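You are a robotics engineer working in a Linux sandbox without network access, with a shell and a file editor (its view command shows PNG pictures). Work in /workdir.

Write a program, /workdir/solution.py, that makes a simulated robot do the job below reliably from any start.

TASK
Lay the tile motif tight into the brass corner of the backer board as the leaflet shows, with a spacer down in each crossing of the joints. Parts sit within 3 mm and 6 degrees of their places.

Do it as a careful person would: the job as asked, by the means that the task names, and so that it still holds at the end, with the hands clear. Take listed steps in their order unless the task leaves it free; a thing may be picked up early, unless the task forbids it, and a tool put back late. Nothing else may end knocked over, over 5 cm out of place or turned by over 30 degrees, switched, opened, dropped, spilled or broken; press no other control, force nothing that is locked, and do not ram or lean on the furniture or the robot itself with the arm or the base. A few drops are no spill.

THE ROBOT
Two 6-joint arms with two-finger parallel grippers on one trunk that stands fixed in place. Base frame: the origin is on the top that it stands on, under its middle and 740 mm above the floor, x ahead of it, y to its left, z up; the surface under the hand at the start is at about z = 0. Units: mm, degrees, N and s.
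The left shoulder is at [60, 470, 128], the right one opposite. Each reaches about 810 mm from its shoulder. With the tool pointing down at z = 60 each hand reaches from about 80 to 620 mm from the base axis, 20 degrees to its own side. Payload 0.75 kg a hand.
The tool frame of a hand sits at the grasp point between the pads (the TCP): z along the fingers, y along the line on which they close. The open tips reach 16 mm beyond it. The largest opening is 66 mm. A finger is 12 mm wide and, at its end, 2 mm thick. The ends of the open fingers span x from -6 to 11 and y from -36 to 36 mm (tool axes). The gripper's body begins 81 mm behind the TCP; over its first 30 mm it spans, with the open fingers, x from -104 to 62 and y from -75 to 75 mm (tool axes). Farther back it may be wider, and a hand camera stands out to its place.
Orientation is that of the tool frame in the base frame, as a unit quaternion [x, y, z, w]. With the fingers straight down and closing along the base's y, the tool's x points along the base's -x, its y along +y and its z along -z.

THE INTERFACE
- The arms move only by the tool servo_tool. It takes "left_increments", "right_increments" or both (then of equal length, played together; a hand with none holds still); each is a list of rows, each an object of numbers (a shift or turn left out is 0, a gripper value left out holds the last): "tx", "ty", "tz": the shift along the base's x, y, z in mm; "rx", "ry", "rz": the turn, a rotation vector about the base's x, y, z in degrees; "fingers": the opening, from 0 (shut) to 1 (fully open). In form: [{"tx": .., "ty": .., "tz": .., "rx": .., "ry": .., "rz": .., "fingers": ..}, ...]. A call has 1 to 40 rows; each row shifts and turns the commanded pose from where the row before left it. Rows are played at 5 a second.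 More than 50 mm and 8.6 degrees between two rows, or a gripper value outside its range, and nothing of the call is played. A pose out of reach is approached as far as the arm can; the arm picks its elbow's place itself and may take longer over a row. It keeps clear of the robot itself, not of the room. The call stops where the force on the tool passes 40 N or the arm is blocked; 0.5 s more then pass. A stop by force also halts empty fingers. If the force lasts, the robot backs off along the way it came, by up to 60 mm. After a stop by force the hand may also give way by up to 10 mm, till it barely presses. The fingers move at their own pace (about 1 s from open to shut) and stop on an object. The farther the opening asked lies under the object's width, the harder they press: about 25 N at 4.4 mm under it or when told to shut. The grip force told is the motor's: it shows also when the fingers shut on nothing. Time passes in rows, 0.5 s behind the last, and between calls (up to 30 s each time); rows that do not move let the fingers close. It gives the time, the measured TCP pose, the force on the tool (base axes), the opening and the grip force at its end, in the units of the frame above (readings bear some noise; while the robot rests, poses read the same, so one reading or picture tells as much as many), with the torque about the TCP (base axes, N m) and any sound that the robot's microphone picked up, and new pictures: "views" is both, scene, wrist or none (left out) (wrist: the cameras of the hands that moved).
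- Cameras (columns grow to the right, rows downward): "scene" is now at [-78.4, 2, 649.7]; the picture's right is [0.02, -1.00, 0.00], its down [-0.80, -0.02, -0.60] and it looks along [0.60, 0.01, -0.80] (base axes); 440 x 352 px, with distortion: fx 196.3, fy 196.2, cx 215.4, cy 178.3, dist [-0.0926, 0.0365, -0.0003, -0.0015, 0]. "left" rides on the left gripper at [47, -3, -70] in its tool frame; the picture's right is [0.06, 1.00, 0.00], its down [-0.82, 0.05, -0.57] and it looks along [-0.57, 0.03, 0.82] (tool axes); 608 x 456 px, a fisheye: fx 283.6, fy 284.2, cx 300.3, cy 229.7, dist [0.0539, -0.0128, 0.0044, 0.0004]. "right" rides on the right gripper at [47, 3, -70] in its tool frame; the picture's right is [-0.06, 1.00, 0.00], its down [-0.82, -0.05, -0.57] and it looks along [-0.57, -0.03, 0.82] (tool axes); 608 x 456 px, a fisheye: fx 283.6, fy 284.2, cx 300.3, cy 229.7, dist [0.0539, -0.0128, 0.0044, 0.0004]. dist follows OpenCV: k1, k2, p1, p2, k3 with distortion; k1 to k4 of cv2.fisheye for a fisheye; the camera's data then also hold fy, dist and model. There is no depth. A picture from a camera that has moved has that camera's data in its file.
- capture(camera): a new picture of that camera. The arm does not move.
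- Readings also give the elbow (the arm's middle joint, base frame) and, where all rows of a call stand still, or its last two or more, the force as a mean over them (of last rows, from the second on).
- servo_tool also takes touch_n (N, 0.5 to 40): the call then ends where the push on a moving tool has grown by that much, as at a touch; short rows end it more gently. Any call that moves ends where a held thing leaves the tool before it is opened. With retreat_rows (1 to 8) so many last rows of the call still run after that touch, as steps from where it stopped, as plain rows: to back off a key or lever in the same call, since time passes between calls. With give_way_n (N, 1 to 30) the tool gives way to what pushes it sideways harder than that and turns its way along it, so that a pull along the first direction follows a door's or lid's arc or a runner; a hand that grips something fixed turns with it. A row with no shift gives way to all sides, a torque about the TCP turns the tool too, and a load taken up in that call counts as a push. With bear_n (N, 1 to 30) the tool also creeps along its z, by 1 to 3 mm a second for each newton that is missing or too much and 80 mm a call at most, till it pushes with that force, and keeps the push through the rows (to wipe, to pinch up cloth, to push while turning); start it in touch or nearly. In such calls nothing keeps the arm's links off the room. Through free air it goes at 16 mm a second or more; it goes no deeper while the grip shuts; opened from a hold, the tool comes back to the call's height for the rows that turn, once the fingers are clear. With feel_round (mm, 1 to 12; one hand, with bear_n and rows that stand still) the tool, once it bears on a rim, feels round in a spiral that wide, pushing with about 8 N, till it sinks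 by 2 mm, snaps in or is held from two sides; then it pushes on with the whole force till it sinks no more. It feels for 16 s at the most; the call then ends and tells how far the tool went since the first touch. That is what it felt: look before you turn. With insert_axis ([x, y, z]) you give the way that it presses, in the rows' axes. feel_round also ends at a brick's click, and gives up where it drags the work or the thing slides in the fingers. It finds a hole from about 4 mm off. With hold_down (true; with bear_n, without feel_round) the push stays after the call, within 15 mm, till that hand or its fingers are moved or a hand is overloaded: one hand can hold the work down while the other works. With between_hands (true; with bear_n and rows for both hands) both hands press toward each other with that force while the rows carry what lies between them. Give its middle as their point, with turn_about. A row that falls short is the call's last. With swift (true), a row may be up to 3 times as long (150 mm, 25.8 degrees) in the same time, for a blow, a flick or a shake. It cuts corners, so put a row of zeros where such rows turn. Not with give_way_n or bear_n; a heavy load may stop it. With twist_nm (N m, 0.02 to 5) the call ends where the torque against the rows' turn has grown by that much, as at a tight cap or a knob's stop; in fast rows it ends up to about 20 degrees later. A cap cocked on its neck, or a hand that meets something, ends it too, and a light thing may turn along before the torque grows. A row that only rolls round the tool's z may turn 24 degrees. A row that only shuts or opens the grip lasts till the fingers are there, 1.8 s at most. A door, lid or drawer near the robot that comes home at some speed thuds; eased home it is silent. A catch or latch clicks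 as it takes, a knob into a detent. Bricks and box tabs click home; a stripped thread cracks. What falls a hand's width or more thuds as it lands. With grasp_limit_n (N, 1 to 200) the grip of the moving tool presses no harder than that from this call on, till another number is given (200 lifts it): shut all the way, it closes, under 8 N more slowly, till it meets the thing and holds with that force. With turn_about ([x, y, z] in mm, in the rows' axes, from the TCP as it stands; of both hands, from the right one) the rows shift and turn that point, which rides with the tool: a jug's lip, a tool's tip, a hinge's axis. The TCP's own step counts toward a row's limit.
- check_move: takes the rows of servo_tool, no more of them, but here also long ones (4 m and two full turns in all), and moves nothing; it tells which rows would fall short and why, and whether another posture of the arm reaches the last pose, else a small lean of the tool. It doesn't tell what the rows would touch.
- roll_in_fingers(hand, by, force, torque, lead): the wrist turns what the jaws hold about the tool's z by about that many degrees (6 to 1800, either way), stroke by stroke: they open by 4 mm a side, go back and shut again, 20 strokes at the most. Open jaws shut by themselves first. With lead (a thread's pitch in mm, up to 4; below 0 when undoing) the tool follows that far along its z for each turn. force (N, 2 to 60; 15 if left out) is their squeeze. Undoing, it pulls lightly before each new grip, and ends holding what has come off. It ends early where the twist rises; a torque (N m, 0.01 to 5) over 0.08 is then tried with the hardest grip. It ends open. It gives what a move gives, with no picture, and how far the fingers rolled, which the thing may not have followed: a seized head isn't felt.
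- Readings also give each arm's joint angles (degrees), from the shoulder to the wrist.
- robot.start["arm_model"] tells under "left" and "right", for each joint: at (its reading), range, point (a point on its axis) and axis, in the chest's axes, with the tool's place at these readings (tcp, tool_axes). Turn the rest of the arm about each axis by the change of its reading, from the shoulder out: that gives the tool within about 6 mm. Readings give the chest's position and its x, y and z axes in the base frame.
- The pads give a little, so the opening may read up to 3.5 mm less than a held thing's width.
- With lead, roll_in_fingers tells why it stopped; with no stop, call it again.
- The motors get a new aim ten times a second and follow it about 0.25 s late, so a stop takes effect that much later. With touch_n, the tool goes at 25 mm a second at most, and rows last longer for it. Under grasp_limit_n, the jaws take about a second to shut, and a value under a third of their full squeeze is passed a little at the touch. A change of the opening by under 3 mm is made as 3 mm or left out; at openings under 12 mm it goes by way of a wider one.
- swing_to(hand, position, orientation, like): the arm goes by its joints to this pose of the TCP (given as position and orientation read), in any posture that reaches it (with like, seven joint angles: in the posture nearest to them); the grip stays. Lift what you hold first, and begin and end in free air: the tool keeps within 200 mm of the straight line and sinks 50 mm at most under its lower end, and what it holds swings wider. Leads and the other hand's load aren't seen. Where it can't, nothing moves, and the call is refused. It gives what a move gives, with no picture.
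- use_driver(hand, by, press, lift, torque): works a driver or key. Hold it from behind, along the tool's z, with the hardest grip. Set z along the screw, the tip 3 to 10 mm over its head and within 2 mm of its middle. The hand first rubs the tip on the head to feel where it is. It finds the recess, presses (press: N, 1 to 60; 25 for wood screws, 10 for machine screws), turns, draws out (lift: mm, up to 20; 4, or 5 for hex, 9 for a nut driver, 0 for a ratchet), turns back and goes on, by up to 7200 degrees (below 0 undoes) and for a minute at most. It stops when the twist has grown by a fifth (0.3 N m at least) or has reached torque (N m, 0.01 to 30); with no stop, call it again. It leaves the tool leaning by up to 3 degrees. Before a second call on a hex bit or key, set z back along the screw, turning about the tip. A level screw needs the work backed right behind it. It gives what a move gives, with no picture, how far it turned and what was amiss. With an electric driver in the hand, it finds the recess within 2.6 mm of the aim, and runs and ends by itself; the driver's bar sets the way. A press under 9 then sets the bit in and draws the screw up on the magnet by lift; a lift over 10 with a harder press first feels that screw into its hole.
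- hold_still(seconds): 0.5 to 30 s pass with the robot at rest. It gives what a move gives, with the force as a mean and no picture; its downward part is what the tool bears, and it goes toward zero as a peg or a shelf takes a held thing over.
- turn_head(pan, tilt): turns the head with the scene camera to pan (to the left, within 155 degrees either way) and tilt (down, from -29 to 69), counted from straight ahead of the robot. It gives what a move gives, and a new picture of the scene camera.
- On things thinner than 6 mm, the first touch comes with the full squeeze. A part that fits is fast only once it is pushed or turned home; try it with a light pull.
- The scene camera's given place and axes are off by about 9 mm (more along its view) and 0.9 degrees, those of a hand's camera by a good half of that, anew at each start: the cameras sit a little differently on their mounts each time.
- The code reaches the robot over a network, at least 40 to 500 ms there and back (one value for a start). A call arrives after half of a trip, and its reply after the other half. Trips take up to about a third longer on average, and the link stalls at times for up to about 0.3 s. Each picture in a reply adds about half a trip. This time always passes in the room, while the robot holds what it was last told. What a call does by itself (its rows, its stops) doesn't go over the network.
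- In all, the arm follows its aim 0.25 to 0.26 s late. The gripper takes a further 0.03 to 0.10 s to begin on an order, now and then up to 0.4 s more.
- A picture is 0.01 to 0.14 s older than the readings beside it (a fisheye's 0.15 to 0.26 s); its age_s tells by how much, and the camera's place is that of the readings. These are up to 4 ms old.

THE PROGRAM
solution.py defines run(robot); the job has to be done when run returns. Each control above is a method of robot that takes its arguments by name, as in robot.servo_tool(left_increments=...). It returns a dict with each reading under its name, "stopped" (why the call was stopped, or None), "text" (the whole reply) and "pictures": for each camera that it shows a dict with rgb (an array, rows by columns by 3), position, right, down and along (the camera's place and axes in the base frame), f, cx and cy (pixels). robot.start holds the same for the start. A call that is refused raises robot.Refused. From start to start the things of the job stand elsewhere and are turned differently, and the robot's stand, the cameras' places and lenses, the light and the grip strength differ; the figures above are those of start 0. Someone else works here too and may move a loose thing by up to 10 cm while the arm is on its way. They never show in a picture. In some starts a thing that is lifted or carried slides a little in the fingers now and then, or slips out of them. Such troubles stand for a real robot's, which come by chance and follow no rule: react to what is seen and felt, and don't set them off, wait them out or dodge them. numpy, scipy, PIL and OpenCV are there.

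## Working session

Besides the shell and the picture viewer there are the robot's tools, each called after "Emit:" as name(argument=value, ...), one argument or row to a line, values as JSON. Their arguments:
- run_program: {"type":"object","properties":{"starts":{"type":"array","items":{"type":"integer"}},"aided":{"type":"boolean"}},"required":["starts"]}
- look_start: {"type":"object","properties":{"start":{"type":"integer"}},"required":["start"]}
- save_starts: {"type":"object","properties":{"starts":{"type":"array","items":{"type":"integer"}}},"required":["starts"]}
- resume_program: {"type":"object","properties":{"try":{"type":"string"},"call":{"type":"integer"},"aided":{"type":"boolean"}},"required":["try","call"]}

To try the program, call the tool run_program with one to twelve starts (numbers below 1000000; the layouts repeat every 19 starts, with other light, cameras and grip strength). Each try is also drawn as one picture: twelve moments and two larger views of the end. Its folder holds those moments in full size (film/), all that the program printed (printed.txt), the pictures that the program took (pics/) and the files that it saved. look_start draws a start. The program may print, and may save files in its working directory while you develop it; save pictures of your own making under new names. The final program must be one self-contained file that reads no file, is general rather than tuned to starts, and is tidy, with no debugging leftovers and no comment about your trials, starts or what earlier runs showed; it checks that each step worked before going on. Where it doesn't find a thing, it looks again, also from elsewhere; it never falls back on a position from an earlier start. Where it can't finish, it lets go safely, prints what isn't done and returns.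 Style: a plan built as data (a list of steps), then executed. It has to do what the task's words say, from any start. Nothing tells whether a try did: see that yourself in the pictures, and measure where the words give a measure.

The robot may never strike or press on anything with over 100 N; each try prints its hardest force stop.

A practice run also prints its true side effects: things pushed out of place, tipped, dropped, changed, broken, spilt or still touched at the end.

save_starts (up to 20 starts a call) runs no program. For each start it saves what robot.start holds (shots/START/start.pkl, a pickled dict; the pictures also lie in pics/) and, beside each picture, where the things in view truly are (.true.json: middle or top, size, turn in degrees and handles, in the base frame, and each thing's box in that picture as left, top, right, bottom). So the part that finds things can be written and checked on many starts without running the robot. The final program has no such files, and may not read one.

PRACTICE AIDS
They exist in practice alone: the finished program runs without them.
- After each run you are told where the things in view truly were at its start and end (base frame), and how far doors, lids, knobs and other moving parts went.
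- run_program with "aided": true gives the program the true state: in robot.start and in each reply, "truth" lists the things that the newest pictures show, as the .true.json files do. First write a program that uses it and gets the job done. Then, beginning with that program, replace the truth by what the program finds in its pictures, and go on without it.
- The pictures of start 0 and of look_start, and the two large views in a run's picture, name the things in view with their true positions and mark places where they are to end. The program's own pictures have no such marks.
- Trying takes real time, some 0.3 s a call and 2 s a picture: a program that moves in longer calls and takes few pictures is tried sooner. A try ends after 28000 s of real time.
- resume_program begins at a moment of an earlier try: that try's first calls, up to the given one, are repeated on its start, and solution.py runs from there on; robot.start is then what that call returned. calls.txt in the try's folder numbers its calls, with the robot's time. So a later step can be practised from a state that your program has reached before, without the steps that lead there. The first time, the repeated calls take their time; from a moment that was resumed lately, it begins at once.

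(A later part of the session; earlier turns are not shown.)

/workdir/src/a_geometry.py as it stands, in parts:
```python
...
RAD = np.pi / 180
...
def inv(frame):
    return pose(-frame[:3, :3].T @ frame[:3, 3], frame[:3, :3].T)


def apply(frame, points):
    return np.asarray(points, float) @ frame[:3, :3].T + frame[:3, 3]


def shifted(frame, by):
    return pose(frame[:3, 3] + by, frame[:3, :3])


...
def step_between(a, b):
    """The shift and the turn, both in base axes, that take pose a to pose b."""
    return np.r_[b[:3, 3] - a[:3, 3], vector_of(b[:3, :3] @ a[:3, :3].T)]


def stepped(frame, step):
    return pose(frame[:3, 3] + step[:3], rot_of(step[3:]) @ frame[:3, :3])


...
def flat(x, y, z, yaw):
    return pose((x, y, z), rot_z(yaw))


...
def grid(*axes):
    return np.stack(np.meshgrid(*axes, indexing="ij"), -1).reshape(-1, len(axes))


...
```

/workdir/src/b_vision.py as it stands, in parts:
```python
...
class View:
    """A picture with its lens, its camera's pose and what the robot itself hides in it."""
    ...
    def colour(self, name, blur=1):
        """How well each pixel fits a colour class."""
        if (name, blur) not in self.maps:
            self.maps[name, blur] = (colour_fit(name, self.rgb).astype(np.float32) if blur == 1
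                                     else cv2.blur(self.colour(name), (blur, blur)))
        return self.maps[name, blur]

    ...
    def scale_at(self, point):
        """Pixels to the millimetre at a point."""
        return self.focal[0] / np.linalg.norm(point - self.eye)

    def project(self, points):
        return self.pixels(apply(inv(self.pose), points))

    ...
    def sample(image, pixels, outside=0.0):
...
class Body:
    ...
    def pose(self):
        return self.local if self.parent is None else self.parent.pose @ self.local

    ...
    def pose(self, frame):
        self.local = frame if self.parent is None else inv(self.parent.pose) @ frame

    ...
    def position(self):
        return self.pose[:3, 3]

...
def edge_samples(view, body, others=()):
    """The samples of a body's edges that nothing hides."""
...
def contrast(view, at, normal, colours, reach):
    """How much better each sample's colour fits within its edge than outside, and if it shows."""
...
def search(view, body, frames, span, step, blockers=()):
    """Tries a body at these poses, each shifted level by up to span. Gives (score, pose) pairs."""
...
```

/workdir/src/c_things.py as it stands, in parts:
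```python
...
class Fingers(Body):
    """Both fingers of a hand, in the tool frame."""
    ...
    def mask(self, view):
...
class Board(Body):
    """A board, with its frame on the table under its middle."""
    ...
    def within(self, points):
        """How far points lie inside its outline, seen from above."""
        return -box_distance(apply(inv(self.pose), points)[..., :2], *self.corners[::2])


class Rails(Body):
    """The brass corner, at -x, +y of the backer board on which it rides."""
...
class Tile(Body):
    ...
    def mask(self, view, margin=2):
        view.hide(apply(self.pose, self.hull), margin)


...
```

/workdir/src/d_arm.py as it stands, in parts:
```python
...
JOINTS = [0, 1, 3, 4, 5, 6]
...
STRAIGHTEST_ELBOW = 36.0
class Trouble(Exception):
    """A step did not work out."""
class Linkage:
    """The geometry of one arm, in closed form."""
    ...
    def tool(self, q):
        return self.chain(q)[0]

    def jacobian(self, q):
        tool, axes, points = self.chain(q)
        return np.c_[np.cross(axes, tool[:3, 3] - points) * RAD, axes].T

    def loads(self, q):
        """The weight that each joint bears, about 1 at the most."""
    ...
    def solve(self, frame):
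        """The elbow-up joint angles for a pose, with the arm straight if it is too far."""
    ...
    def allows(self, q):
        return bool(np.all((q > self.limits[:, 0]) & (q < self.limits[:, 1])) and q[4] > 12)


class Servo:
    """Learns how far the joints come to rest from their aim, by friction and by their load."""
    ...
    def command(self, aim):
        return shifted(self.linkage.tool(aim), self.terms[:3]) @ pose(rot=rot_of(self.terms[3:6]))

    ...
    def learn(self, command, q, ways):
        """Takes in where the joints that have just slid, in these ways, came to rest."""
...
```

```bash
cd /workdir; cat >> src/d_arm.py <<'E'


class Arm:
    """One arm. Its poses are true ones: the readings, corrected by what its camera has shown."""

    LEVERS = np.array([9.0, 8.0, 6.0, 3.5, 3.5, 0.6])
    FULL_OPENING = 66.0

    def __init__(self, robot, side):
        self.robot, self.side = robot, side
        self.linkage = Linkage(robot.start, side)
        self.servo = Servo(self.linkage)
        self.offsets = np.zeros(12)
        self.rest_error = (np.eye(4), np.zeros(6))
        self.extra_lag = np.zeros((3, 6))
        self.ways = np.zeros(6, int)
        self.held = self.gain = None
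        self.parked = False
        self.take(robot.start)
        self.command = self.reading
        self.camera = inv(self.reading) @ View(self.picture).pose

    def take(self, reply):
        """Takes in a reply's readings."""
        def value(name):
            return np.array(reply[f"{self.side}_{name}"], float)

        self.reading = pose(value("position"), Rotation.from_quat(value("orientation")).as_matrix())
        q, noise = value("joint angles")[JOINTS], np.repeat((0.1, 0.12), 3)
        rows = self.linkage.jacobian(q) / noise[:, None]
        miss = step_between(self.linkage.tool(q), self.reading) / noise
        self.q = q + np.linalg.solve(rows.T @ rows + np.eye(6) / 0.035 ** 2, rows.T @ miss)
        self.opening, self.grip_force = float(value("opening")), float(value("grip_force"))
        self.lift_force = value("wrist_force")[2]
        self.picture = (reply.get("pictures") or {}).get(self.side)
        self.pose = stepped(self.model(), self.error_near(self.model()))

    def bend(self, q):
        """How far the joints truly lie from their readings."""
        sag = np.zeros(6)
        sag[[1, 2, 4]] = self.offsets[9:]
        return self.offsets[:6] + sag * self.linkage.loads(q)

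    def model(self):
        return shifted(self.linkage.tool(self.q + self.bend(self.q)), self.offsets[6:9])

    def model_rows(self):
        """How the tool's pose changes with each offset."""
        rows = self.linkage.jacobian(self.q + self.bend(self.q))
        return np.c_[rows, np.eye(6)[:, :3], (rows * self.linkage.loads(self.q))[:, [1, 2, 4]]]

    def error_near(self, frame):
        """What the last picture left unexplained, as far as it still holds at a pose."""
        where, error = self.rest_error
        return error * np.exp(-np.sum((step_between(where, frame) / np.repeat((90, 40), 3)) ** 2))

    def saw_itself_at(self, frame):
        self.rest_error = (frame, step_between(self.model(), frame))
        self.pose = frame

    def joints_for(self, frame):
        frame = shifted(stepped(frame, -self.error_near(frame)), -self.offsets[6:9])
        q = self.linkage.solve(frame)
        return q - self.bend(q - self.offsets[:6])

    def strain(self, frame):
        """What a pose costs the arm: little in the middle of its range, infinite outside."""
        q = self.joints_for(frame)
        if not self.linkage.allows(q):
            return np.inf
        room = np.minimum(q - self.linkage.limits[:, 0], self.linkage.limits[:, 1] - q)
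        return np.sum(np.clip(1 - room / (10, 10, 25, 20, 15, 15), 0, 1) ** 2) + (q[3] / 120) ** 2

    def play(self, aims, opening=None, rest=2, look=False):
        """Sends the motors through these aims."""
        commands = [self.command] + [self.servo.command(aim) for aim in aims]
        steps = [step_between(a, b) for a, b in zip(commands, commands[1:])] + [np.zeros(6)] * rest
        rows = [dict(zip(("tx", "ty", "tz", "rx", "ry", "rz"), map(float, step))) for step in steps]
        if opening is not None:
            rows[0]["fingers"] = float(np.clip(opening / self.FULL_OPENING, 0, 1))
        call = {f"{self.side}_increments": rows}
        if np.any(np.linalg.norm(np.reshape(steps, (-1, 2, 3)), axis=2) > (49, 8.4)):
            call["swift"] = True
        if look:
            call["views"] = "wrist"
        reply = self.robot.servo_tool(**call)
        self.take(reply)
        self.command, self.parked = commands[-1], False
        if reply["stopped"] or "out of reach" in reply["text"]:
            self.command = self.reading
            self.servo.doubt[:6, :6] += np.diag(np.repeat((6.0, 1.0), 3) ** 2)
            raise Trouble(f"the {self.side} arm stopped short: {reply['stopped'] or 'out of reach'}")

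    def drive(self, path, **options):
        """Takes the joints along a path, with the aims leading by what friction and load need."""
        start, aim, aims, at = self.q, self.servo.aim(self.command), [], self.q
        self.extra_lag *= np.exp(-np.sum((path[-1] - start) ** 2) / 30 ** 2)
        driven = np.zeros(6, bool)
        for q in path:
            moves = np.abs(q - at) * self.LEVERS > 0.15
            self.ways = np.where(moves, np.sign(q - at), self.ways).astype(int)
            driven |= moves
            at = np.where(moves, q, at)
            lead = q + self.servo.lag(q, self.ways) + self.extra_lag[self.ways, range(6)]
            if not driven[1]:
                aim[1] = (q + self.servo.lag(q, 0.4 * self.ways))[1]
            aims.append(np.where(driven, lead, aim))
        while len(aims) > 36:
            self.play(aims[:36], rest=0)
            aims = aims[36:]
        self.play(aims, **options)
        if self.lift_force < 7:
            slid = (self.q - start) * self.ways > 1.0
            self.servo.learn(self.command, self.q, self.ways * slid)
            lag = self.servo.aim(self.command) - self.q - self.servo.lag(self.q, self.ways)
            change = 0.6 * driven * (lag - self.extra_lag[self.ways, range(6)])
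            self.extra_lag[self.ways, range(6)] += change
            self.extra_lag[-self.ways, range(6)] += 0.4 * change

    def move(self, *frames, step=36.0, **options):
        """Takes the tool in straight lines through these poses."""
        path, last = [], self.q
        for frame in frames:
            goal = self.joints_for(frame)
            a, b = self.linkage.tool(last)[:3, 3], self.linkage.tool(goal)[:3, 3]
            count = int(max(np.linalg.norm(b - a) / step, np.abs(goal - last).max() * 2.5 / step)) + 1
            for share in np.arange(1, count + 1) / count:
                plain = last + share * (goal - last)
                straight = self.linkage.solve(pose(a + share * (b - a), self.linkage.tool(plain)[:3, :3]))
                straight[2] = max(straight[2], STRAIGHTEST_ELBOW - 4)
                path.append(straight if np.abs(straight - plain).max() < 60 else plain)
            path[-1] = last = goal
        self.drive(path, **options)

    def nudge(self, frame, point=TIP, slack=1.5, step=5.0, **options):
        """A short move that brings one point of the tool exactly to its place at a pose.

        It spares the shoulder, whose friction is high, where that turns the tool by under slack.
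        """
        lever = self.pose[:3, :3] @ point
        rows = self.linkage.jacobian(self.q + self.bend(self.q))
        rows[:3] += np.cross(rows[3:].T * RAD, lever).T
        miss = np.r_[apply(frame, point) - apply(self.pose, point), step_between(self.pose, frame)[3:]]
        weights = np.array([10, 10, 10, 1, 1, 3.0])
        change = np.linalg.solve(rows, miss)
        others = [0, 2, 3, 4, 5]
        spared = np.zeros(6)
        spared[others] = np.linalg.lstsq(rows[:, others] * weights[:, None], miss * weights, None)[0]
        if np.linalg.norm((rows @ spared - miss)[3:]) < slack:
            change = spared
        count = int(max(np.linalg.norm(miss[:3]) / step, np.abs(change).max() / 5)) + 1
        self.drive([self.q + change * k / count for k in range(1, count + 1)], **options)

    def miss(self, frame, point=TIP):
        return apply(frame, point) - apply(self.pose, point)

    def settle(self, frame, level, upright, point=TIP, tries=4):
        """Nudges till a point of the tool is within these tolerances. Tells whether it is."""
        for left in range(tries, -1, -1):
            miss = self.miss(frame, point)
            if np.hypot(miss[0], miss[1]) < level and abs(miss[2]) < upright:
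                return True
            if left:
                self.nudge(frame, point)
        return False

    def set_fingers(self, opening, look=False):
        self.play([], opening=opening, rest=2, look=look)


E
cat > src/e_scene.py <<'E'
# ---------------------------------------------------------------------------------- the scene

class Clutter:
    """The tall things that stand behind the boards, as a map of heights."""

    CELL, ORIGIN, SHAPE = 5.0, np.array([300.0, -600.0]), (90, 240)

    def __init__(self, view, boards):
        cells = grid(*map(np.arange, self.SHAPE)) * self.CELL + self.ORIGIN
        points = np.c_[cells, np.zeros(len(cells))].reshape(*self.SHAPE, 3)
        pixels = view.project(points)
        bare = view.sample(view.colour("green") + view.colour("wood"), pixels) > 0.4
        for board in boards:
            bare |= board.within(points) > 0
        tall = cv2.morphologyEx((~bare).astype(np.uint8), cv2.MORPH_CLOSE, np.ones((3, 3)))
        tall = cv2.morphologyEx(tall, cv2.MORPH_OPEN, np.ones((13, 13)))
        labels = cv2.connectedComponents(tall)[1]
        tall = np.isin(labels, labels[np.abs(points[..., 1]) < 250]) & (tall > 0)
        inside, outside = (cv2.distanceTransform(m.astype(np.uint8), cv2.DIST_L2, 3) for m in (tall, ~tall))
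        self.depths = (inside - outside) * self.CELL

    def depth(self, points):
        """How far points lie within the footprint."""
        cells = ((np.asarray(points)[..., :2] - self.ORIGIN) / self.CELL).round().astype(int)
        kept = np.clip(cells, 0, np.array(self.SHAPE) - 1)
        return self.depths[kept[..., 0], kept[..., 1]] + np.minimum(cells[..., 0], 0) * self.CELL

    def distance(self, points):
        depth = self.depth(points) + 15
        return np.maximum(-depth, points[..., 2] - 105 - 0.8 * np.maximum(depth, 0))


class Scene:
    """What is where, and the arms' calibration. Each picture of a hand camera refines both."""

    def __init__(self, robot):
        self.robot = robot
        self.arms = [Arm(robot, side) for side in ("left", "right")]
        self.backer = Board(np.eye(4), 110, 110, BACKER_TOP, "grey")
        self.rails = Rails(np.eye(4), self.backer)
        self.boards = [self.backer, Board(np.eye(4), 115, 140, 12, "wood"),
                       Board(np.eye(4), 115, 140, 24, "wood")]
        self.fixtures = [*self.boards, self.rails]
        self.clutter = None
        self.things = []
        self.backer_error = np.inf
        arm_doubt = [1.0, 0.4, 0.4, 2.5, 1.8, 3.5, 4.0, 2.0, 1.0, 0.4, 0.4, 0.4]
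        self.doubt = np.diag(np.r_[arm_doubt, arm_doubt, np.zeros(9)] ** 2)
        for arm in self.arms:
            self.find_fingers(arm)

    @staticmethod
    def find_fingers(arm):
        """Finds how the camera sits on the hand from where it shows the fingers."""
        view, fingers = View(arm.picture), Fingers(np.eye(4), arm.opening)
        view.pose = arm.camera
        points, _, normal, colours, _ = (v[::3] for v in edge_samples(view, fingers))
        for step, count in ((2.0, 7), (0.7, 2)):
            shifts = grid(*[np.arange(-count, count + 1) * step] * 3)
            at = view.project(points - shifts[:, None])
            score = contrast(view, at, normal, colours, 1 + 2 * step)[0].sum(1)
            view.pose = shifted(view.pose, shifts[score.argmax()])
        fit(view, [fingers], (5, 3, 2), prior=np.diag(np.repeat((4.0, 0.3), 3) ** 2))
        arm.camera, arm.gain = view.pose, view.gain

    def find_boards(self, picture):
        """Finds the boards and the clutter in a picture of the scene camera."""
        view = View(picture)
        before = [board.pose for board in self.boards]
        for board, side in zip(self.boards, (0, 1, -1)):
            x, y = (320, 0) if side == 0 else self.backer.position[:2] + (0, 260 * side)
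            turns = range(0, 90 if side == 0 else 180, 6)
            board.pose = search(view, board, [flat(x, y, 0, a) for a in turns], 204, 12)[0][1]
            board.sigma = np.array([10, 10, 0, 0, 0, 5.0])
            fit(view, [board], (5, 3, 2))
            if board.share < 0.3:
                raise Trouble("a board is not to be seen")
        turns = [self.backer.pose @ flat(0, 0, 0, a) for a in range(0, 360, 90)]
        tops = np.vstack([grid(np.linspace(-80, 90, 20), (82, 87), [RAIL_TOP - 3]),
                          grid((-82, -87), np.linspace(-90, 80, 20), [RAIL_TOP - 3])])
        rgb = [view.sample(view.rgb, view.project(apply(frame, tops))) for frame in turns]
        self.backer.pose = turns[np.argmax([np.mean(np.log((c[:, 0] + 8) / (c[:, 2] + 8))) for c in rgb])]
        self.clutter = Clutter(view, self.boards)
        for i, (board, old) in enumerate(zip(self.boards, before)):
            if np.linalg.norm(board.position - old[:3, 3]) < 25 and board.spread[0] < 99:
                board.pose = stepped(old, 0.0 * step_between(old, board.pose))
            own = slice(24 + 3 * i, 27 + 3 * i)
            self.doubt[own], self.doubt[:, own] = 0, 0
            self.doubt[own, own] = np.diag((4.0, 4.0, 1.2)) ** 2
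        self.doubt[24:, 24:] += np.tile(np.diag((12.0, 12.0, 1.0)) ** 2, (3, 3))
        return view

    def laid(self):
        """The tiles that lie on the backer board."""
        return [t for t in self.things if t.parent is self.backer and t.kind != "spacer"]

    def look(self, arm):
        """Takes in the arm's newest picture, or a fresh one. Gives its view."""
        if arm.picture is None:
            arm.play([], rest=1, look=True)
        view = View(arm.picture, arm.gain)
        arm.gain, arm.picture = view.gain, None
        arm.saw_itself_at(arm.model())
        view.pose = arm.pose @ arm.camera
        Fingers(arm.pose, arm.opening).mask(view)
        if arm.held:
            self.see_held(view, arm)
        self.register(view, arm)
        return view

    def register(self, view, arm):
        """Fits the camera to the boards and the laid tiles, and learns from the fit."""
        own = 12 * self.arms.index(arm)
        rows = np.zeros((24, 33))
        rows[:6, own:own + 12] = arm.model_rows()
        rows[[6, 7, 11, 12, 13, 17, 18, 19, 23], range(24, 33)] = 1
        self.doubt += np.diag(np.r_[np.tile(np.repeat((0.01, 0.03, 0.005), (6, 3, 3)), 2),
                                    0.8, 0.8, 0.25, [0.15, 0.15, 0.05] * 2] ** 2)
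        prior = rows @ self.doubt @ rows.T + np.diag(np.r_[np.repeat((0.6, 0.22), 3), [1e-3] * 18] ** 2)
        pivot, first = arm.pose[:3, 3], view.pose
        pixels = 5 * np.sqrt(np.diag(prior)[3:6].max()) + view.scale_at(pivot * (1, 1, 0)) * np.sqrt(
            np.diag(prior)[[0, 1, 6, 7]].max())
        if pixels > 6:
            self.rough_fit(view, arm, prior)
        bodies = [*self.fixtures, *self.laid()]
        blockers = [t for t in self.things if t.parent is not arm and t not in bodies]
        windows = [w for w in (14, 9) if w < 3 * pixels] + [5, 3, 2]
        start = np.concatenate([step_between(pose(pivot), view.pose @ inv(first) @ pose(pivot))]
                               + [np.zeros(6)] * 3)
        steps, covariance = fit(view, bodies, windows, blockers, prior, pivot)


E
echo
```

```text
(no output)
```

```bash
cd /workdir; ls; wc -l src/*
```

```text
dev
pics
runs
shots
solution.py
src
start0
view
  123 src/a_geometry.py
  392 src/b_vision.py
  202 src/c_things.py
  275 src/d_arm.py
  132 src/e_scene.py
 1124 total
```

```bash
cd /workdir; cat src/a_geometry.py src/b_vision.py
```

```text
"""Lays a 3 x 3 tile motif into the brass corner of a backer board and sets its four spacers.

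Everything is found by fitting the known shapes of the parts to camera pictures. The same fits
calibrate the arms, whose readings are a few degrees off. Units: mm and degrees, base frame.
"""
import itertools

import cv2
import numpy as np
from scipy.optimize import least_squares
from scipy.spatial.transform import Rotation

# ---------------------------------------------------------------------------------- geometry

UP = np.array([0.0, 0.0, 1.0])
RAD = np.pi / 180


def unit(v):
    v = np.asarray(v, float)
    return v / (np.linalg.norm(v, axis=-1, keepdims=True) + 1e-12)


def wrap(angle, period=360.0):
    return (angle + period / 2) % period - period / 2


def rot_x(a):
    c, s = np.cos(a * RAD), np.sin(a * RAD)
    return np.array([[1.0, 0, 0], [0, c, -s], [0, s, c]])


def rot_y(a):
    c, s = np.cos(a * RAD), np.sin(a * RAD)
    return np.array([[c, 0, s], [0, 1.0, 0], [-s, 0, c]])


def rot_z(a):
    c, s = np.cos(a * RAD), np.sin(a * RAD)
    return np.array([[c, -s, 0], [s, c, 0], [0, 0, 1.0]])


def rot_of(vector):
    return cv2.Rodrigues(np.asarray(vector, float) * RAD)[0]


def vector_of(rot):
    return Rotation.from_matrix(rot).as_rotvec() / RAD


def pose(position=(0, 0, 0), rot=None):
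    out = np.eye(4)
    out[:3, 3] = position
    if rot is not None:
        out[:3, :3] = rot
    return out


def inv(frame):
    return pose(-frame[:3, :3].T @ frame[:3, 3], frame[:3, :3].T)


def apply(frame, points):
    return np.asarray(points, float) @ frame[:3, :3].T + frame[:3, 3]


def shifted(frame, by):
    return pose(frame[:3, 3] + by, frame[:3, :3])


def from_twist(twist):
    return pose(twist[:3], rot_of(twist[3:]))


def to_twist(frame):
    return np.r_[frame[:3, 3], vector_of(frame[:3, :3])]


def step_between(a, b):
    """The shift and the turn, both in base axes, that take pose a to pose b."""
    return np.r_[b[:3, 3] - a[:3, 3], vector_of(b[:3, :3] @ a[:3, :3].T)]


def stepped(frame, step):
    return pose(frame[:3, 3] + step[:3], rot_of(step[3:]) @ frame[:3, :3])


def yaw_of(frame):
    return np.arctan2(frame[1, 0] - frame[0, 1], frame[0, 0] + frame[1, 1]) / RAD


def tilt_of(frame):
    return np.arccos(np.clip(frame[2, 2], -1, 1)) / RAD


def flat(x, y, z, yaw):
    return pose((x, y, z), rot_z(yaw))


def pointing_down(yaw, lean=0.0):
    """Tool axes: the hand camera faces along yaw, and the fingers lean that way by lean."""
    return rot_z(yaw) @ rot_y(180 - lean)


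def grid(*axes):
    return np.stack(np.meshgrid(*axes, indexing="ij"), -1).reshape(-1, len(axes))


def box_distance(points, low, high):
    """Signed distance of points from an axis-aligned box."""
    d = np.maximum(np.asarray(low) - points, points - np.asarray(high))
    return np.linalg.norm(np.maximum(d, 0), axis=-1) + np.minimum(d.max(-1), 0)


def box_hides(eye, points, low, high):
    """Whether an axis-aligned box lies between the eye and each of the points."""
    ray = points - eye
    ray = np.where(np.abs(ray) < 1e-9, 1e-9, ray)
    a, b = (np.asarray(low) - eye) / ray, (np.asarray(high) - eye) / ray
    near, far = np.minimum(a, b).max(-1), np.maximum(a, b).min(-1)
    return (near < far) & (far > 0) & (near < 1 - 0.5 / np.linalg.norm(ray, axis=-1))


# ---------------------------------------------------------------------------------- pictures

TABLE_RGB = np.array([115.0, 130.0, 100.0])


def above(x, level, soft):
    return np.clip((x - level) / (2 * soft) + 0.5, 0, 1)


def below(x, level, soft):
    return 1 - above(x, level, soft)


# How well a colour fits each class, from r = log(R/G), b = log(B/G) and the brightness l,
# in a picture that is balanced on the green of the table.
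COLOURS = {
    "blue": lambda r, b, l: above(b - r, 0.26, 0.08) * above(b, 0.1, 0.06) * above(r, -0.6, 0.1),
    "teal": lambda r, b, l: below(r, -0.36, 0.1) * below(b, 0.1, 0.08) * above(b - r, 0.1, 0.1),
    "yellow": lambda r, b, l: below(b, -0.68, 0.12) * below(r, 0.5, 0.08) * above(r, 0.03, 0.05)
    * below(b + 1.3 * r, -0.3, 0.12),
    "orange": lambda r, b, l: above(r, 0.54, 0.1) * below(b, -0.35, 0.15),
    "green": lambda r, b, l: below(r, -0.035, 0.03) * above(r, -0.35, 0.08) * below(b, -0.1, 0.05),
    "wood": lambda r, b, l: above(r, 0.09, 0.03) * below(r, 0.48, 0.08) * below(b, -0.22, 0.05)
    * above(b + 1.3 * r, -0.35, 0.12),
    "grey": lambda r, b, l: neutral(r, b) * above(l, 0.55, 0.15) * below(l, 1.75, 0.2),
    "white": lambda r, b, l: neutral(r, b) * above(l, 1.3, 0.2),
    "dark": lambda r, b, l: below(np.hypot(r - 0.03, b + 0.04), 0.2, 0.08) * below(l, 0.85, 0.2),
}


def neutral(r, b):
    return below(np.abs(r - 0.04), 0.09, 0.04) * below(np.abs(b + 0.07), 0.16, 0.05)


def colour_fit(name, rgb):
    c = np.log(rgb + 8)
    return COLOURS[name](c[..., 0] - c[..., 1], c[..., 2] - c[..., 1], rgb[..., 1] / TABLE_RGB[1])


class View:
    """A picture with its lens, its camera's pose and what the robot itself hides in it."""

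    def __init__(self, picture, gain=None):
        self.focal = np.array([picture["f"], picture["fy"]])
        self.middle = np.array([picture["cx"], picture["cy"]])
        self.dist = np.asarray(picture["dist"], float)
        self.fisheye = picture["model"] == "fisheye"
        axes = np.array([picture["right"], picture["down"], picture["along"]], float).T
        self.pose = pose(picture["position"], Rotation.from_matrix(axes).as_matrix())
        raw = np.asarray(picture["rgb"], np.float32)[..., :3]
        self.gain = self.balance(raw, gain)
        self.rgb = (raw * self.gain).astype(np.float32)
        self.hidden = np.zeros(raw.shape[:2], np.float32)
        if self.fisheye:
            self.hidden[:] = 1
            cv2.circle(self.hidden, tuple(int(v) for v in self.middle), 312, 0, -1)
        self.maps = {}

    @staticmethod
    def balance(raw, earlier):
        c = raw[::3, ::3].reshape(-1, 3) + 1
        r, b = np.log(c[:, 0] / c[:, 1]), np.log(c[:, 2] / c[:, 1])
        table = c[(r < -0.04) & (r > -0.3) & (b < -0.14) & (b > -0.5) & (c[:, 1] > 45)]
        if earlier is not None and len(table) < 3000:
            return earlier
        if len(table) < 30:
            return np.ones(3)
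        hue = np.median(table / table[:, 1:2], axis=0)
        return TABLE_RGB / (hue * np.percentile(table[:, 1], 60))

    def colour(self, name, blur=1):
        """How well each pixel fits a colour class."""
        if (name, blur) not in self.maps:
            self.maps[name, blur] = (colour_fit(name, self.rgb).astype(np.float32) if blur == 1
                                     else cv2.blur(self.colour(name), (blur, blur)))
        return self.maps[name, blur]

    def pixels(self, p):
        """Pixels of points given in the camera's frame."""
        k = self.dist
        if self.fisheye:
            radius = np.hypot(p[..., 0], p[..., 1]) + 1e-9
            angle = np.arctan2(radius, p[..., 2])
            s = angle * angle
            bent = angle * (1 + s * (k[0] + s * (k[1] + s * (k[2] + s * k[3]))))
            return p[..., :2] * (bent / radius)[..., None] * self.focal + self.middle
        depth = np.maximum(p[..., 2], 1.0)
        x, y = np.clip(p[..., 0] / depth, -3, 3), np.clip(p[..., 1] / depth, -3, 3)
        s = x * x + y * y
        g = 1 + s * (k[0] + s * (k[1] + s * k[4]))
        bent = np.stack([x * g + 2 * k[2] * x * y + k[3] * (s + 2 * x * x),
                         y * g + k[2] * (s + 2 * y * y) + 2 * k[3] * x * y], -1)
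        return bent * self.focal + self.middle

    @property
    def eye(self):
        return self.pose[:3, 3]

    def scale_at(self, point):
        """Pixels to the millimetre at a point."""
        return self.focal[0] / np.linalg.norm(point - self.eye)

    def project(self, points):
        return self.pixels(apply(inv(self.pose), points))

    def rays(self, pixels):
        """Unit directions of pixels in the base frame."""
        d = (np.asarray(pixels, float).reshape(-1, 2) - self.middle) / self.focal
        if self.fisheye:
            k, bent = self.dist, np.linalg.norm(d, axis=1) + 1e-9
            angle = bent
            for _ in range(8):
                s = angle * angle
                angle = bent / (1 + s * (k[0] + s * (k[1] + s * (k[2] + s * k[3]))))
            local = np.c_[d * (np.sin(angle) / bent)[:, None], np.cos(angle)]
        else:
            local = np.c_[d, np.ones(len(d))]
            for _ in range(12):
                local[:, :2] += d - (self.pixels(local) - self.middle) / self.focal
        return unit(local) @ self.pose[:3, :3].T

    def on_plane(self, pixels, height):
        rays = self.rays(pixels)
        reach = (height - self.pose[2, 3]) / np.minimum(rays[:, 2], -0.02)
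        return self.pose[:3, 3] + rays * reach[:, None]

    @staticmethod
    def sample(image, pixels, outside=0.0):
        uv = np.asarray(pixels, np.float32)
        if not uv.size:
            return np.zeros(uv.shape[:-1] + image.shape[2:])
        rows = uv.reshape(-1, uv.shape[-2], 2)
        out = cv2.remap(image, rows[..., 0], rows[..., 1], cv2.INTER_LINEAR,
                        borderMode=cv2.BORDER_CONSTANT, borderValue=(outside,) * 3)
        return out.reshape(uv.shape[:-1] + image.shape[2:])

    def shows(self, pixels):
        return self.sample(self.hidden, pixels, 1.0) < 0.05

    def hide(self, points, margin=2):
        """Masks the convex hull of points."""
        hull = cv2.convexHull(np.clip(self.project(points), -999, 1999).astype(np.float32))
        hull = hull.round().astype(np.int32)
        cv2.fillConvexPoly(self.hidden, hull, 1)
        cv2.polylines(self.hidden, [hull], True, 1, 2 * margin + 1)


# ---------------------------------------------------------------------------------- edge fits

class Body:
    """A rigid thing, which may ride on a parent.

    sigma is how far a fit may shift and turn it, in the parent's axes.
    """

    boxes = ()

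    def __init__(self, frame, parent=None):
        self.parent = parent
        self.pose = frame
        self.sigma = np.zeros(6)
        self.spread = np.full(6, 99.0)
        self.seen = self.expected = 0
        self.sides = {}

    @property
    def pose(self):
        return self.local if self.parent is None else self.parent.pose @ self.local

    @pose.setter
    def pose(self, frame):
        self.local = frame if self.parent is None else inv(self.parent.pose) @ frame

    @property
    def position(self):
        return self.pose[:3, 3]

    @property
    def share(self):
        """The part of its expected edges that the last fit found."""
        return self.seen / max(self.expected, 1)

    def ride_on(self, parent):
        frame = self.pose
        self.parent = parent
        self.pose = frame

    def lines(self, eye):
        """The edges seen from the eye: (from, to, inward direction, colour within, name)."""
        return []

    def samples(self, view):
        """Own points along the edges, their pixels, outward normals, colours and edge names."""
        frame = self.pose
        a, b, within, colours, names = map(np.array, zip(*self.lines(apply(inv(frame), view.eye))))
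        ends = view.project(apply(frame, [a, (a + b) / 2, b]))
        length = np.linalg.norm(np.diff(ends, axis=0), axis=2).sum(0)
        counts = np.clip(length / 4, 3, 45).astype(int)
        margins = np.minimum(0.3, 3 / np.maximum(length, 1))
        along = np.concatenate([np.linspace(m, 1 - m, n) for m, n in zip(margins, counts)])
        line = np.repeat(np.arange(len(a)), counts)
        points = a[line] + along[:, None] * (b - a)[line]
        uv, ahead, inside = view.project(
            apply(frame, [points, points + 0.1 * unit(b - a)[line], points + 0.1 * within[line]]))
        normal = unit(ahead - uv)[:, ::-1] * (1, -1)
        normal *= -np.sign((normal * (inside - uv)).sum(1))[:, None]
        return points, uv, normal, colours[line], names[line]

    def distance(self, points):
        local = apply(inv(self.pose), points)
        return np.min([box_distance(local, *box) for box in self.boxes], axis=0)

    def hides(self, eye, points):
        to_local = inv(self.pose)
        eye, points = apply(to_local, eye), apply(to_local, points)
        return np.any([box_hides(eye, points, *box) for box in self.boxes], axis=0)


def rectangle(half_x, half_y):
    return [(-half_x, -half_y), (half_x, -half_y), (half_x, half_y), (-half_x, half_y)]


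def outline(eye, corners, top, foot, colours, grazing=0.0):
    """Silhouette lines of an upright prism whose corners run anticlockwise.

    The foot of a face that is seen at a slope under grazing is left out.
    """
    lines = []
    colours = [colours] * len(corners) if isinstance(colours, str) else colours
    for i, (a, b) in enumerate(zip(corners, corners[1:] + corners[:1])):
        inward = unit([a[1] - b[1], b[0] - a[0], 0])
        outside = (a - eye[:2]) @ inward[:2]
        if not 0 < outside < grazing * (eye[2] - foot):
            z = foot if outside > 0 else top
            lines.append(((*a, z), (*b, z), inward, colours[i], str(i)))
    return lines


def edge_samples(view, body, others=()):
    """The samples of a body's edges that nothing hides."""
    samples = body.samples(view)
    points, uv, normal = samples[:3]
    keep = view.shows(uv + 2 * normal) & view.shows(uv - 2 * normal)
    lifted = apply(body.pose, points) + UP * 0.7
    for other in others:
        if other is not body:
            keep &= ~other.hides(view.eye, lifted)
    return [values[keep] for values in samples]


def match_edges(view, uv, normal, colours, window):
    """Looks along each normal for the border of the colour within. Gives offsets and weights."""
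    if not len(uv):
        return np.zeros(0), np.zeros(0)
    pad = 4
    offsets = np.arange(-window - pad, window + pad + 1)
    at = uv[:, None] + offsets[None, :, None] * normal[:, None]
    side = np.c_[normal[:, 1], -normal[:, 0]][:, None] * 1.2
    rgb = sum(view.sample(view.rgb, at + k * side) for k in (-1, 0, 1)) / 3
    count = 2 * window + 1

    def part(values, k):
        return values[:, pad + k:pad + k + count]

    inner, outer = (part(rgb, -2) + part(rgb, -3)) / 2, (part(rgb, 2) + part(rgb, 3)) / 2
    change = np.linalg.norm(np.log(inner + 15) - np.log(outer + 15), axis=-1)
    way = unit(inner - outer)
    slope = [((part(rgb, k - 1) - part(rgb, k + 1)) * way).sum(-1) for k in (-1, 0, 1)]
    score = above(change, 0.22, 0.14) * ((slope[1] >= slope[0]) & (slope[1] > slope[2]))
    score *= np.clip(slope[1] / (np.linalg.norm(inner - outer, axis=-1) + 1e-6), 0, 0.7) / 0.7
    free = view.shows(at)
    score *= part(free, -2) & part(free, 2)
    for name in set(colours):
        rows = colours == name
        alike = colour_fit(name, outer[rows])
        brighter = inner[rows][..., 1] > outer[rows][..., 1]
        if name == "white":
            alike = np.where(brighter, 0.3 * alike, 1.0)
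        elif name in ("wood", "grey"):
            alike = np.where(inner[rows][..., 1] > 1.25 * outer[rows][..., 1], 0.3 * alike, alike)
        elif name == "dark":
            alike = np.where(brighter, alike, 0.3 * alike)
        score[rows] *= colour_fit(name, inner[rows]) * (1 - 0.9 * alike)
    best = (score * np.exp(-0.5 * (offsets[pad:-pad] / (window + 0.5)) ** 2)).argmax(1)
    rows = np.arange(len(uv))
    before, peak, after = (s[rows, best] for s in slope)
    fine = np.clip(0.5 * (before - after) / np.minimum(before - 2 * peak + after, -1e-6), -1, 1)
    return best - window + fine, above(score[rows, best], 0.25, 0.15)


def fit(view, bodies, windows, blockers=(), prior=None, pivot=None):
    """Moves the bodies, and with a prior also the camera, onto the picture's edges.

    prior is the covariance of the camera's step about the pivot and of the first bodies' steps.
    Gives all the steps and their covariance.
    """
    pivot = view.eye.copy() if pivot is None else pivot
    doubt = np.diag(np.concatenate([np.zeros(6)] + [b.sigma for b in bodies]) ** 2)
    if prior is not None:
        doubt[:len(prior), :len(prior)] = prior
    belief = np.linalg.inv(doubt + 1e-8 * np.eye(len(doubt)))
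    first, first_camera = [b.local for b in bodies], view.pose
    state = np.zeros((len(bodies) + 1, 6))
    for window in windows:
        matches = []
        for body in bodies:
            points, uv, normal, colours, names = edge_samples(view, body, [*bodies, *blockers])
            offset, weight = match_edges(view, uv, normal, colours, window)
            alike = names[:, None] == names
            matches.append((points, uv + offset[:, None] * normal, normal, weight, names, alike))
        for scale in np.maximum(window * np.array([1.0, 0.6, 0.35, 0.2]), 0.6):
            stiffness, pull = belief.copy(), -belief @ state.ravel()
            for body, (points, target, normal, weight, names, alike) in zip(bodies, matches):
                world = apply(body.pose, points)
                local = apply(inv(view.pose), world)
                uv = view.pixels(local)
                miss = ((target - uv) * normal).sum(1)
                slope = ((view.pixels(local + 0.01 * np.eye(3)[:, None]) - uv) * normal).sum(2).T
                slope = slope @ view.pose[:3, :3].T / 0.01
                rows = np.zeros((len(points),) + state.shape)
                rows[:, 0] = -np.c_[slope, np.cross(world - pivot - state[0, :3], slope) * RAD]
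                mover = body
                while mover in bodies:
                    axes = np.eye(3) if mover.parent is None else mover.parent.pose[:3, :3]
                    turn = np.cross(world - mover.position, slope) * RAD
                    rows[:, 1 + bodies.index(mover)] = np.c_[slope @ axes, turn @ axes]
                    mover = mover.parent
                rows = rows.reshape(len(points), state.size)
                w = weight / (1 + (miss / scale) ** 2) ** 2
                w /= 0.3 + 0.03 * (alike @ w) + 0.1 * scale ** 2
                stiffness += rows.T @ (rows * w[:, None])
                pull += rows.T @ (miss * w)
                good = (weight > 0.3) & (np.abs(miss) < 1.2)
                body.seen, body.expected = int(good.sum()), len(points)
                body.sides = {name: int(good[names == name].sum()) for name in set(names)}
            state += np.linalg.solve(stiffness, pull).reshape(state.shape)
            view.pose = pose(pivot) @ from_twist(state[0]) @ pose(-pivot) @ first_camera
            for body, frame, step in zip(bodies, first, state[1:]):
                body.local = stepped(frame, step)
    covariance = np.linalg.inv(stiffness)
    for body, spread in zip(bodies, np.sqrt(np.diag(covariance)).reshape(-1, 6)[1:]):
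        body.spread = spread
    return state.ravel(), covariance


def contrast(view, at, normal, colours, reach):
    """How much better each sample's colour fits within its edge than outside, and if it shows."""
    inner, outer = at - normal * reach, at + normal * reach
    gain = np.zeros(at.shape[:-1])
    for name in set(colours):
        rows, image = colours == name, view.colour(name, int(reach) | 1)
        gain[:, rows] = view.sample(image, inner[:, rows]) - view.sample(image, outer[:, rows])
    shown = view.shows(inner) & view.shows(outer)
    return gain * shown, shown


def search(view, body, frames, span, step, blockers=()):
    """Tries a body at these poses, each shifted level by up to span. Gives (score, pose) pairs."""
    first, found = body.local, []
    steps = np.arange(-round(span / step), round(span / step) + 1) * step
    shifts = grid(steps, steps, [0.0])
    for frame in frames:
        body.pose = frame
        points, _, normal, colours, _ = edge_samples(view, body, blockers)
        if len(points) >= 8:
            some = slice(None, None, max(len(points) // 40, 1))
            at = view.project(apply(frame, points[some]) + shifts[:, None])
            reach = max(step * view.scale_at(frame[:3, 3]), 1.5)
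            gain, shown = contrast(view, at, normal[some], colours[some], reach)
            score = gain.sum(1) / (shown.sum(1) + 10)
            found.append((score.max(), shifted(frame, shifts[score.argmax()])))
    body.local = first
    return sorted(found, key=lambda pair: -pair[0])


def align(view, bodies, span, pivot):
    """Turns the camera about the pivot, by up to span, till the bodies lie on their colours."""
    step = span / 4
    turns = grid(*[np.arange(-4, 5) * step] * 3)
    while step > 0.6:
        rots = Rotation.from_rotvec(turns * RAD).as_matrix()
        score = -0.5 * (turns ** 2).sum(1) / span ** 2
        for body in bodies:
            points, _, normal, colours, _ = (v[::2] for v in edge_samples(view, body, bodies))
            if len(points):
                world = np.einsum("nji,pj->npi", rots, apply(body.pose, points) - pivot) + pivot
                score += contrast(view, view.project(world), normal, colours, 2 + 2 * step)[0].sum(1)
        view.pose = pose(pivot, rot_of(turns[score.argmax()])) @ pose(-pivot) @ view.pose
        step /= 2
        turns = grid(*[np.arange(-2, 3) * step] * 3)
```

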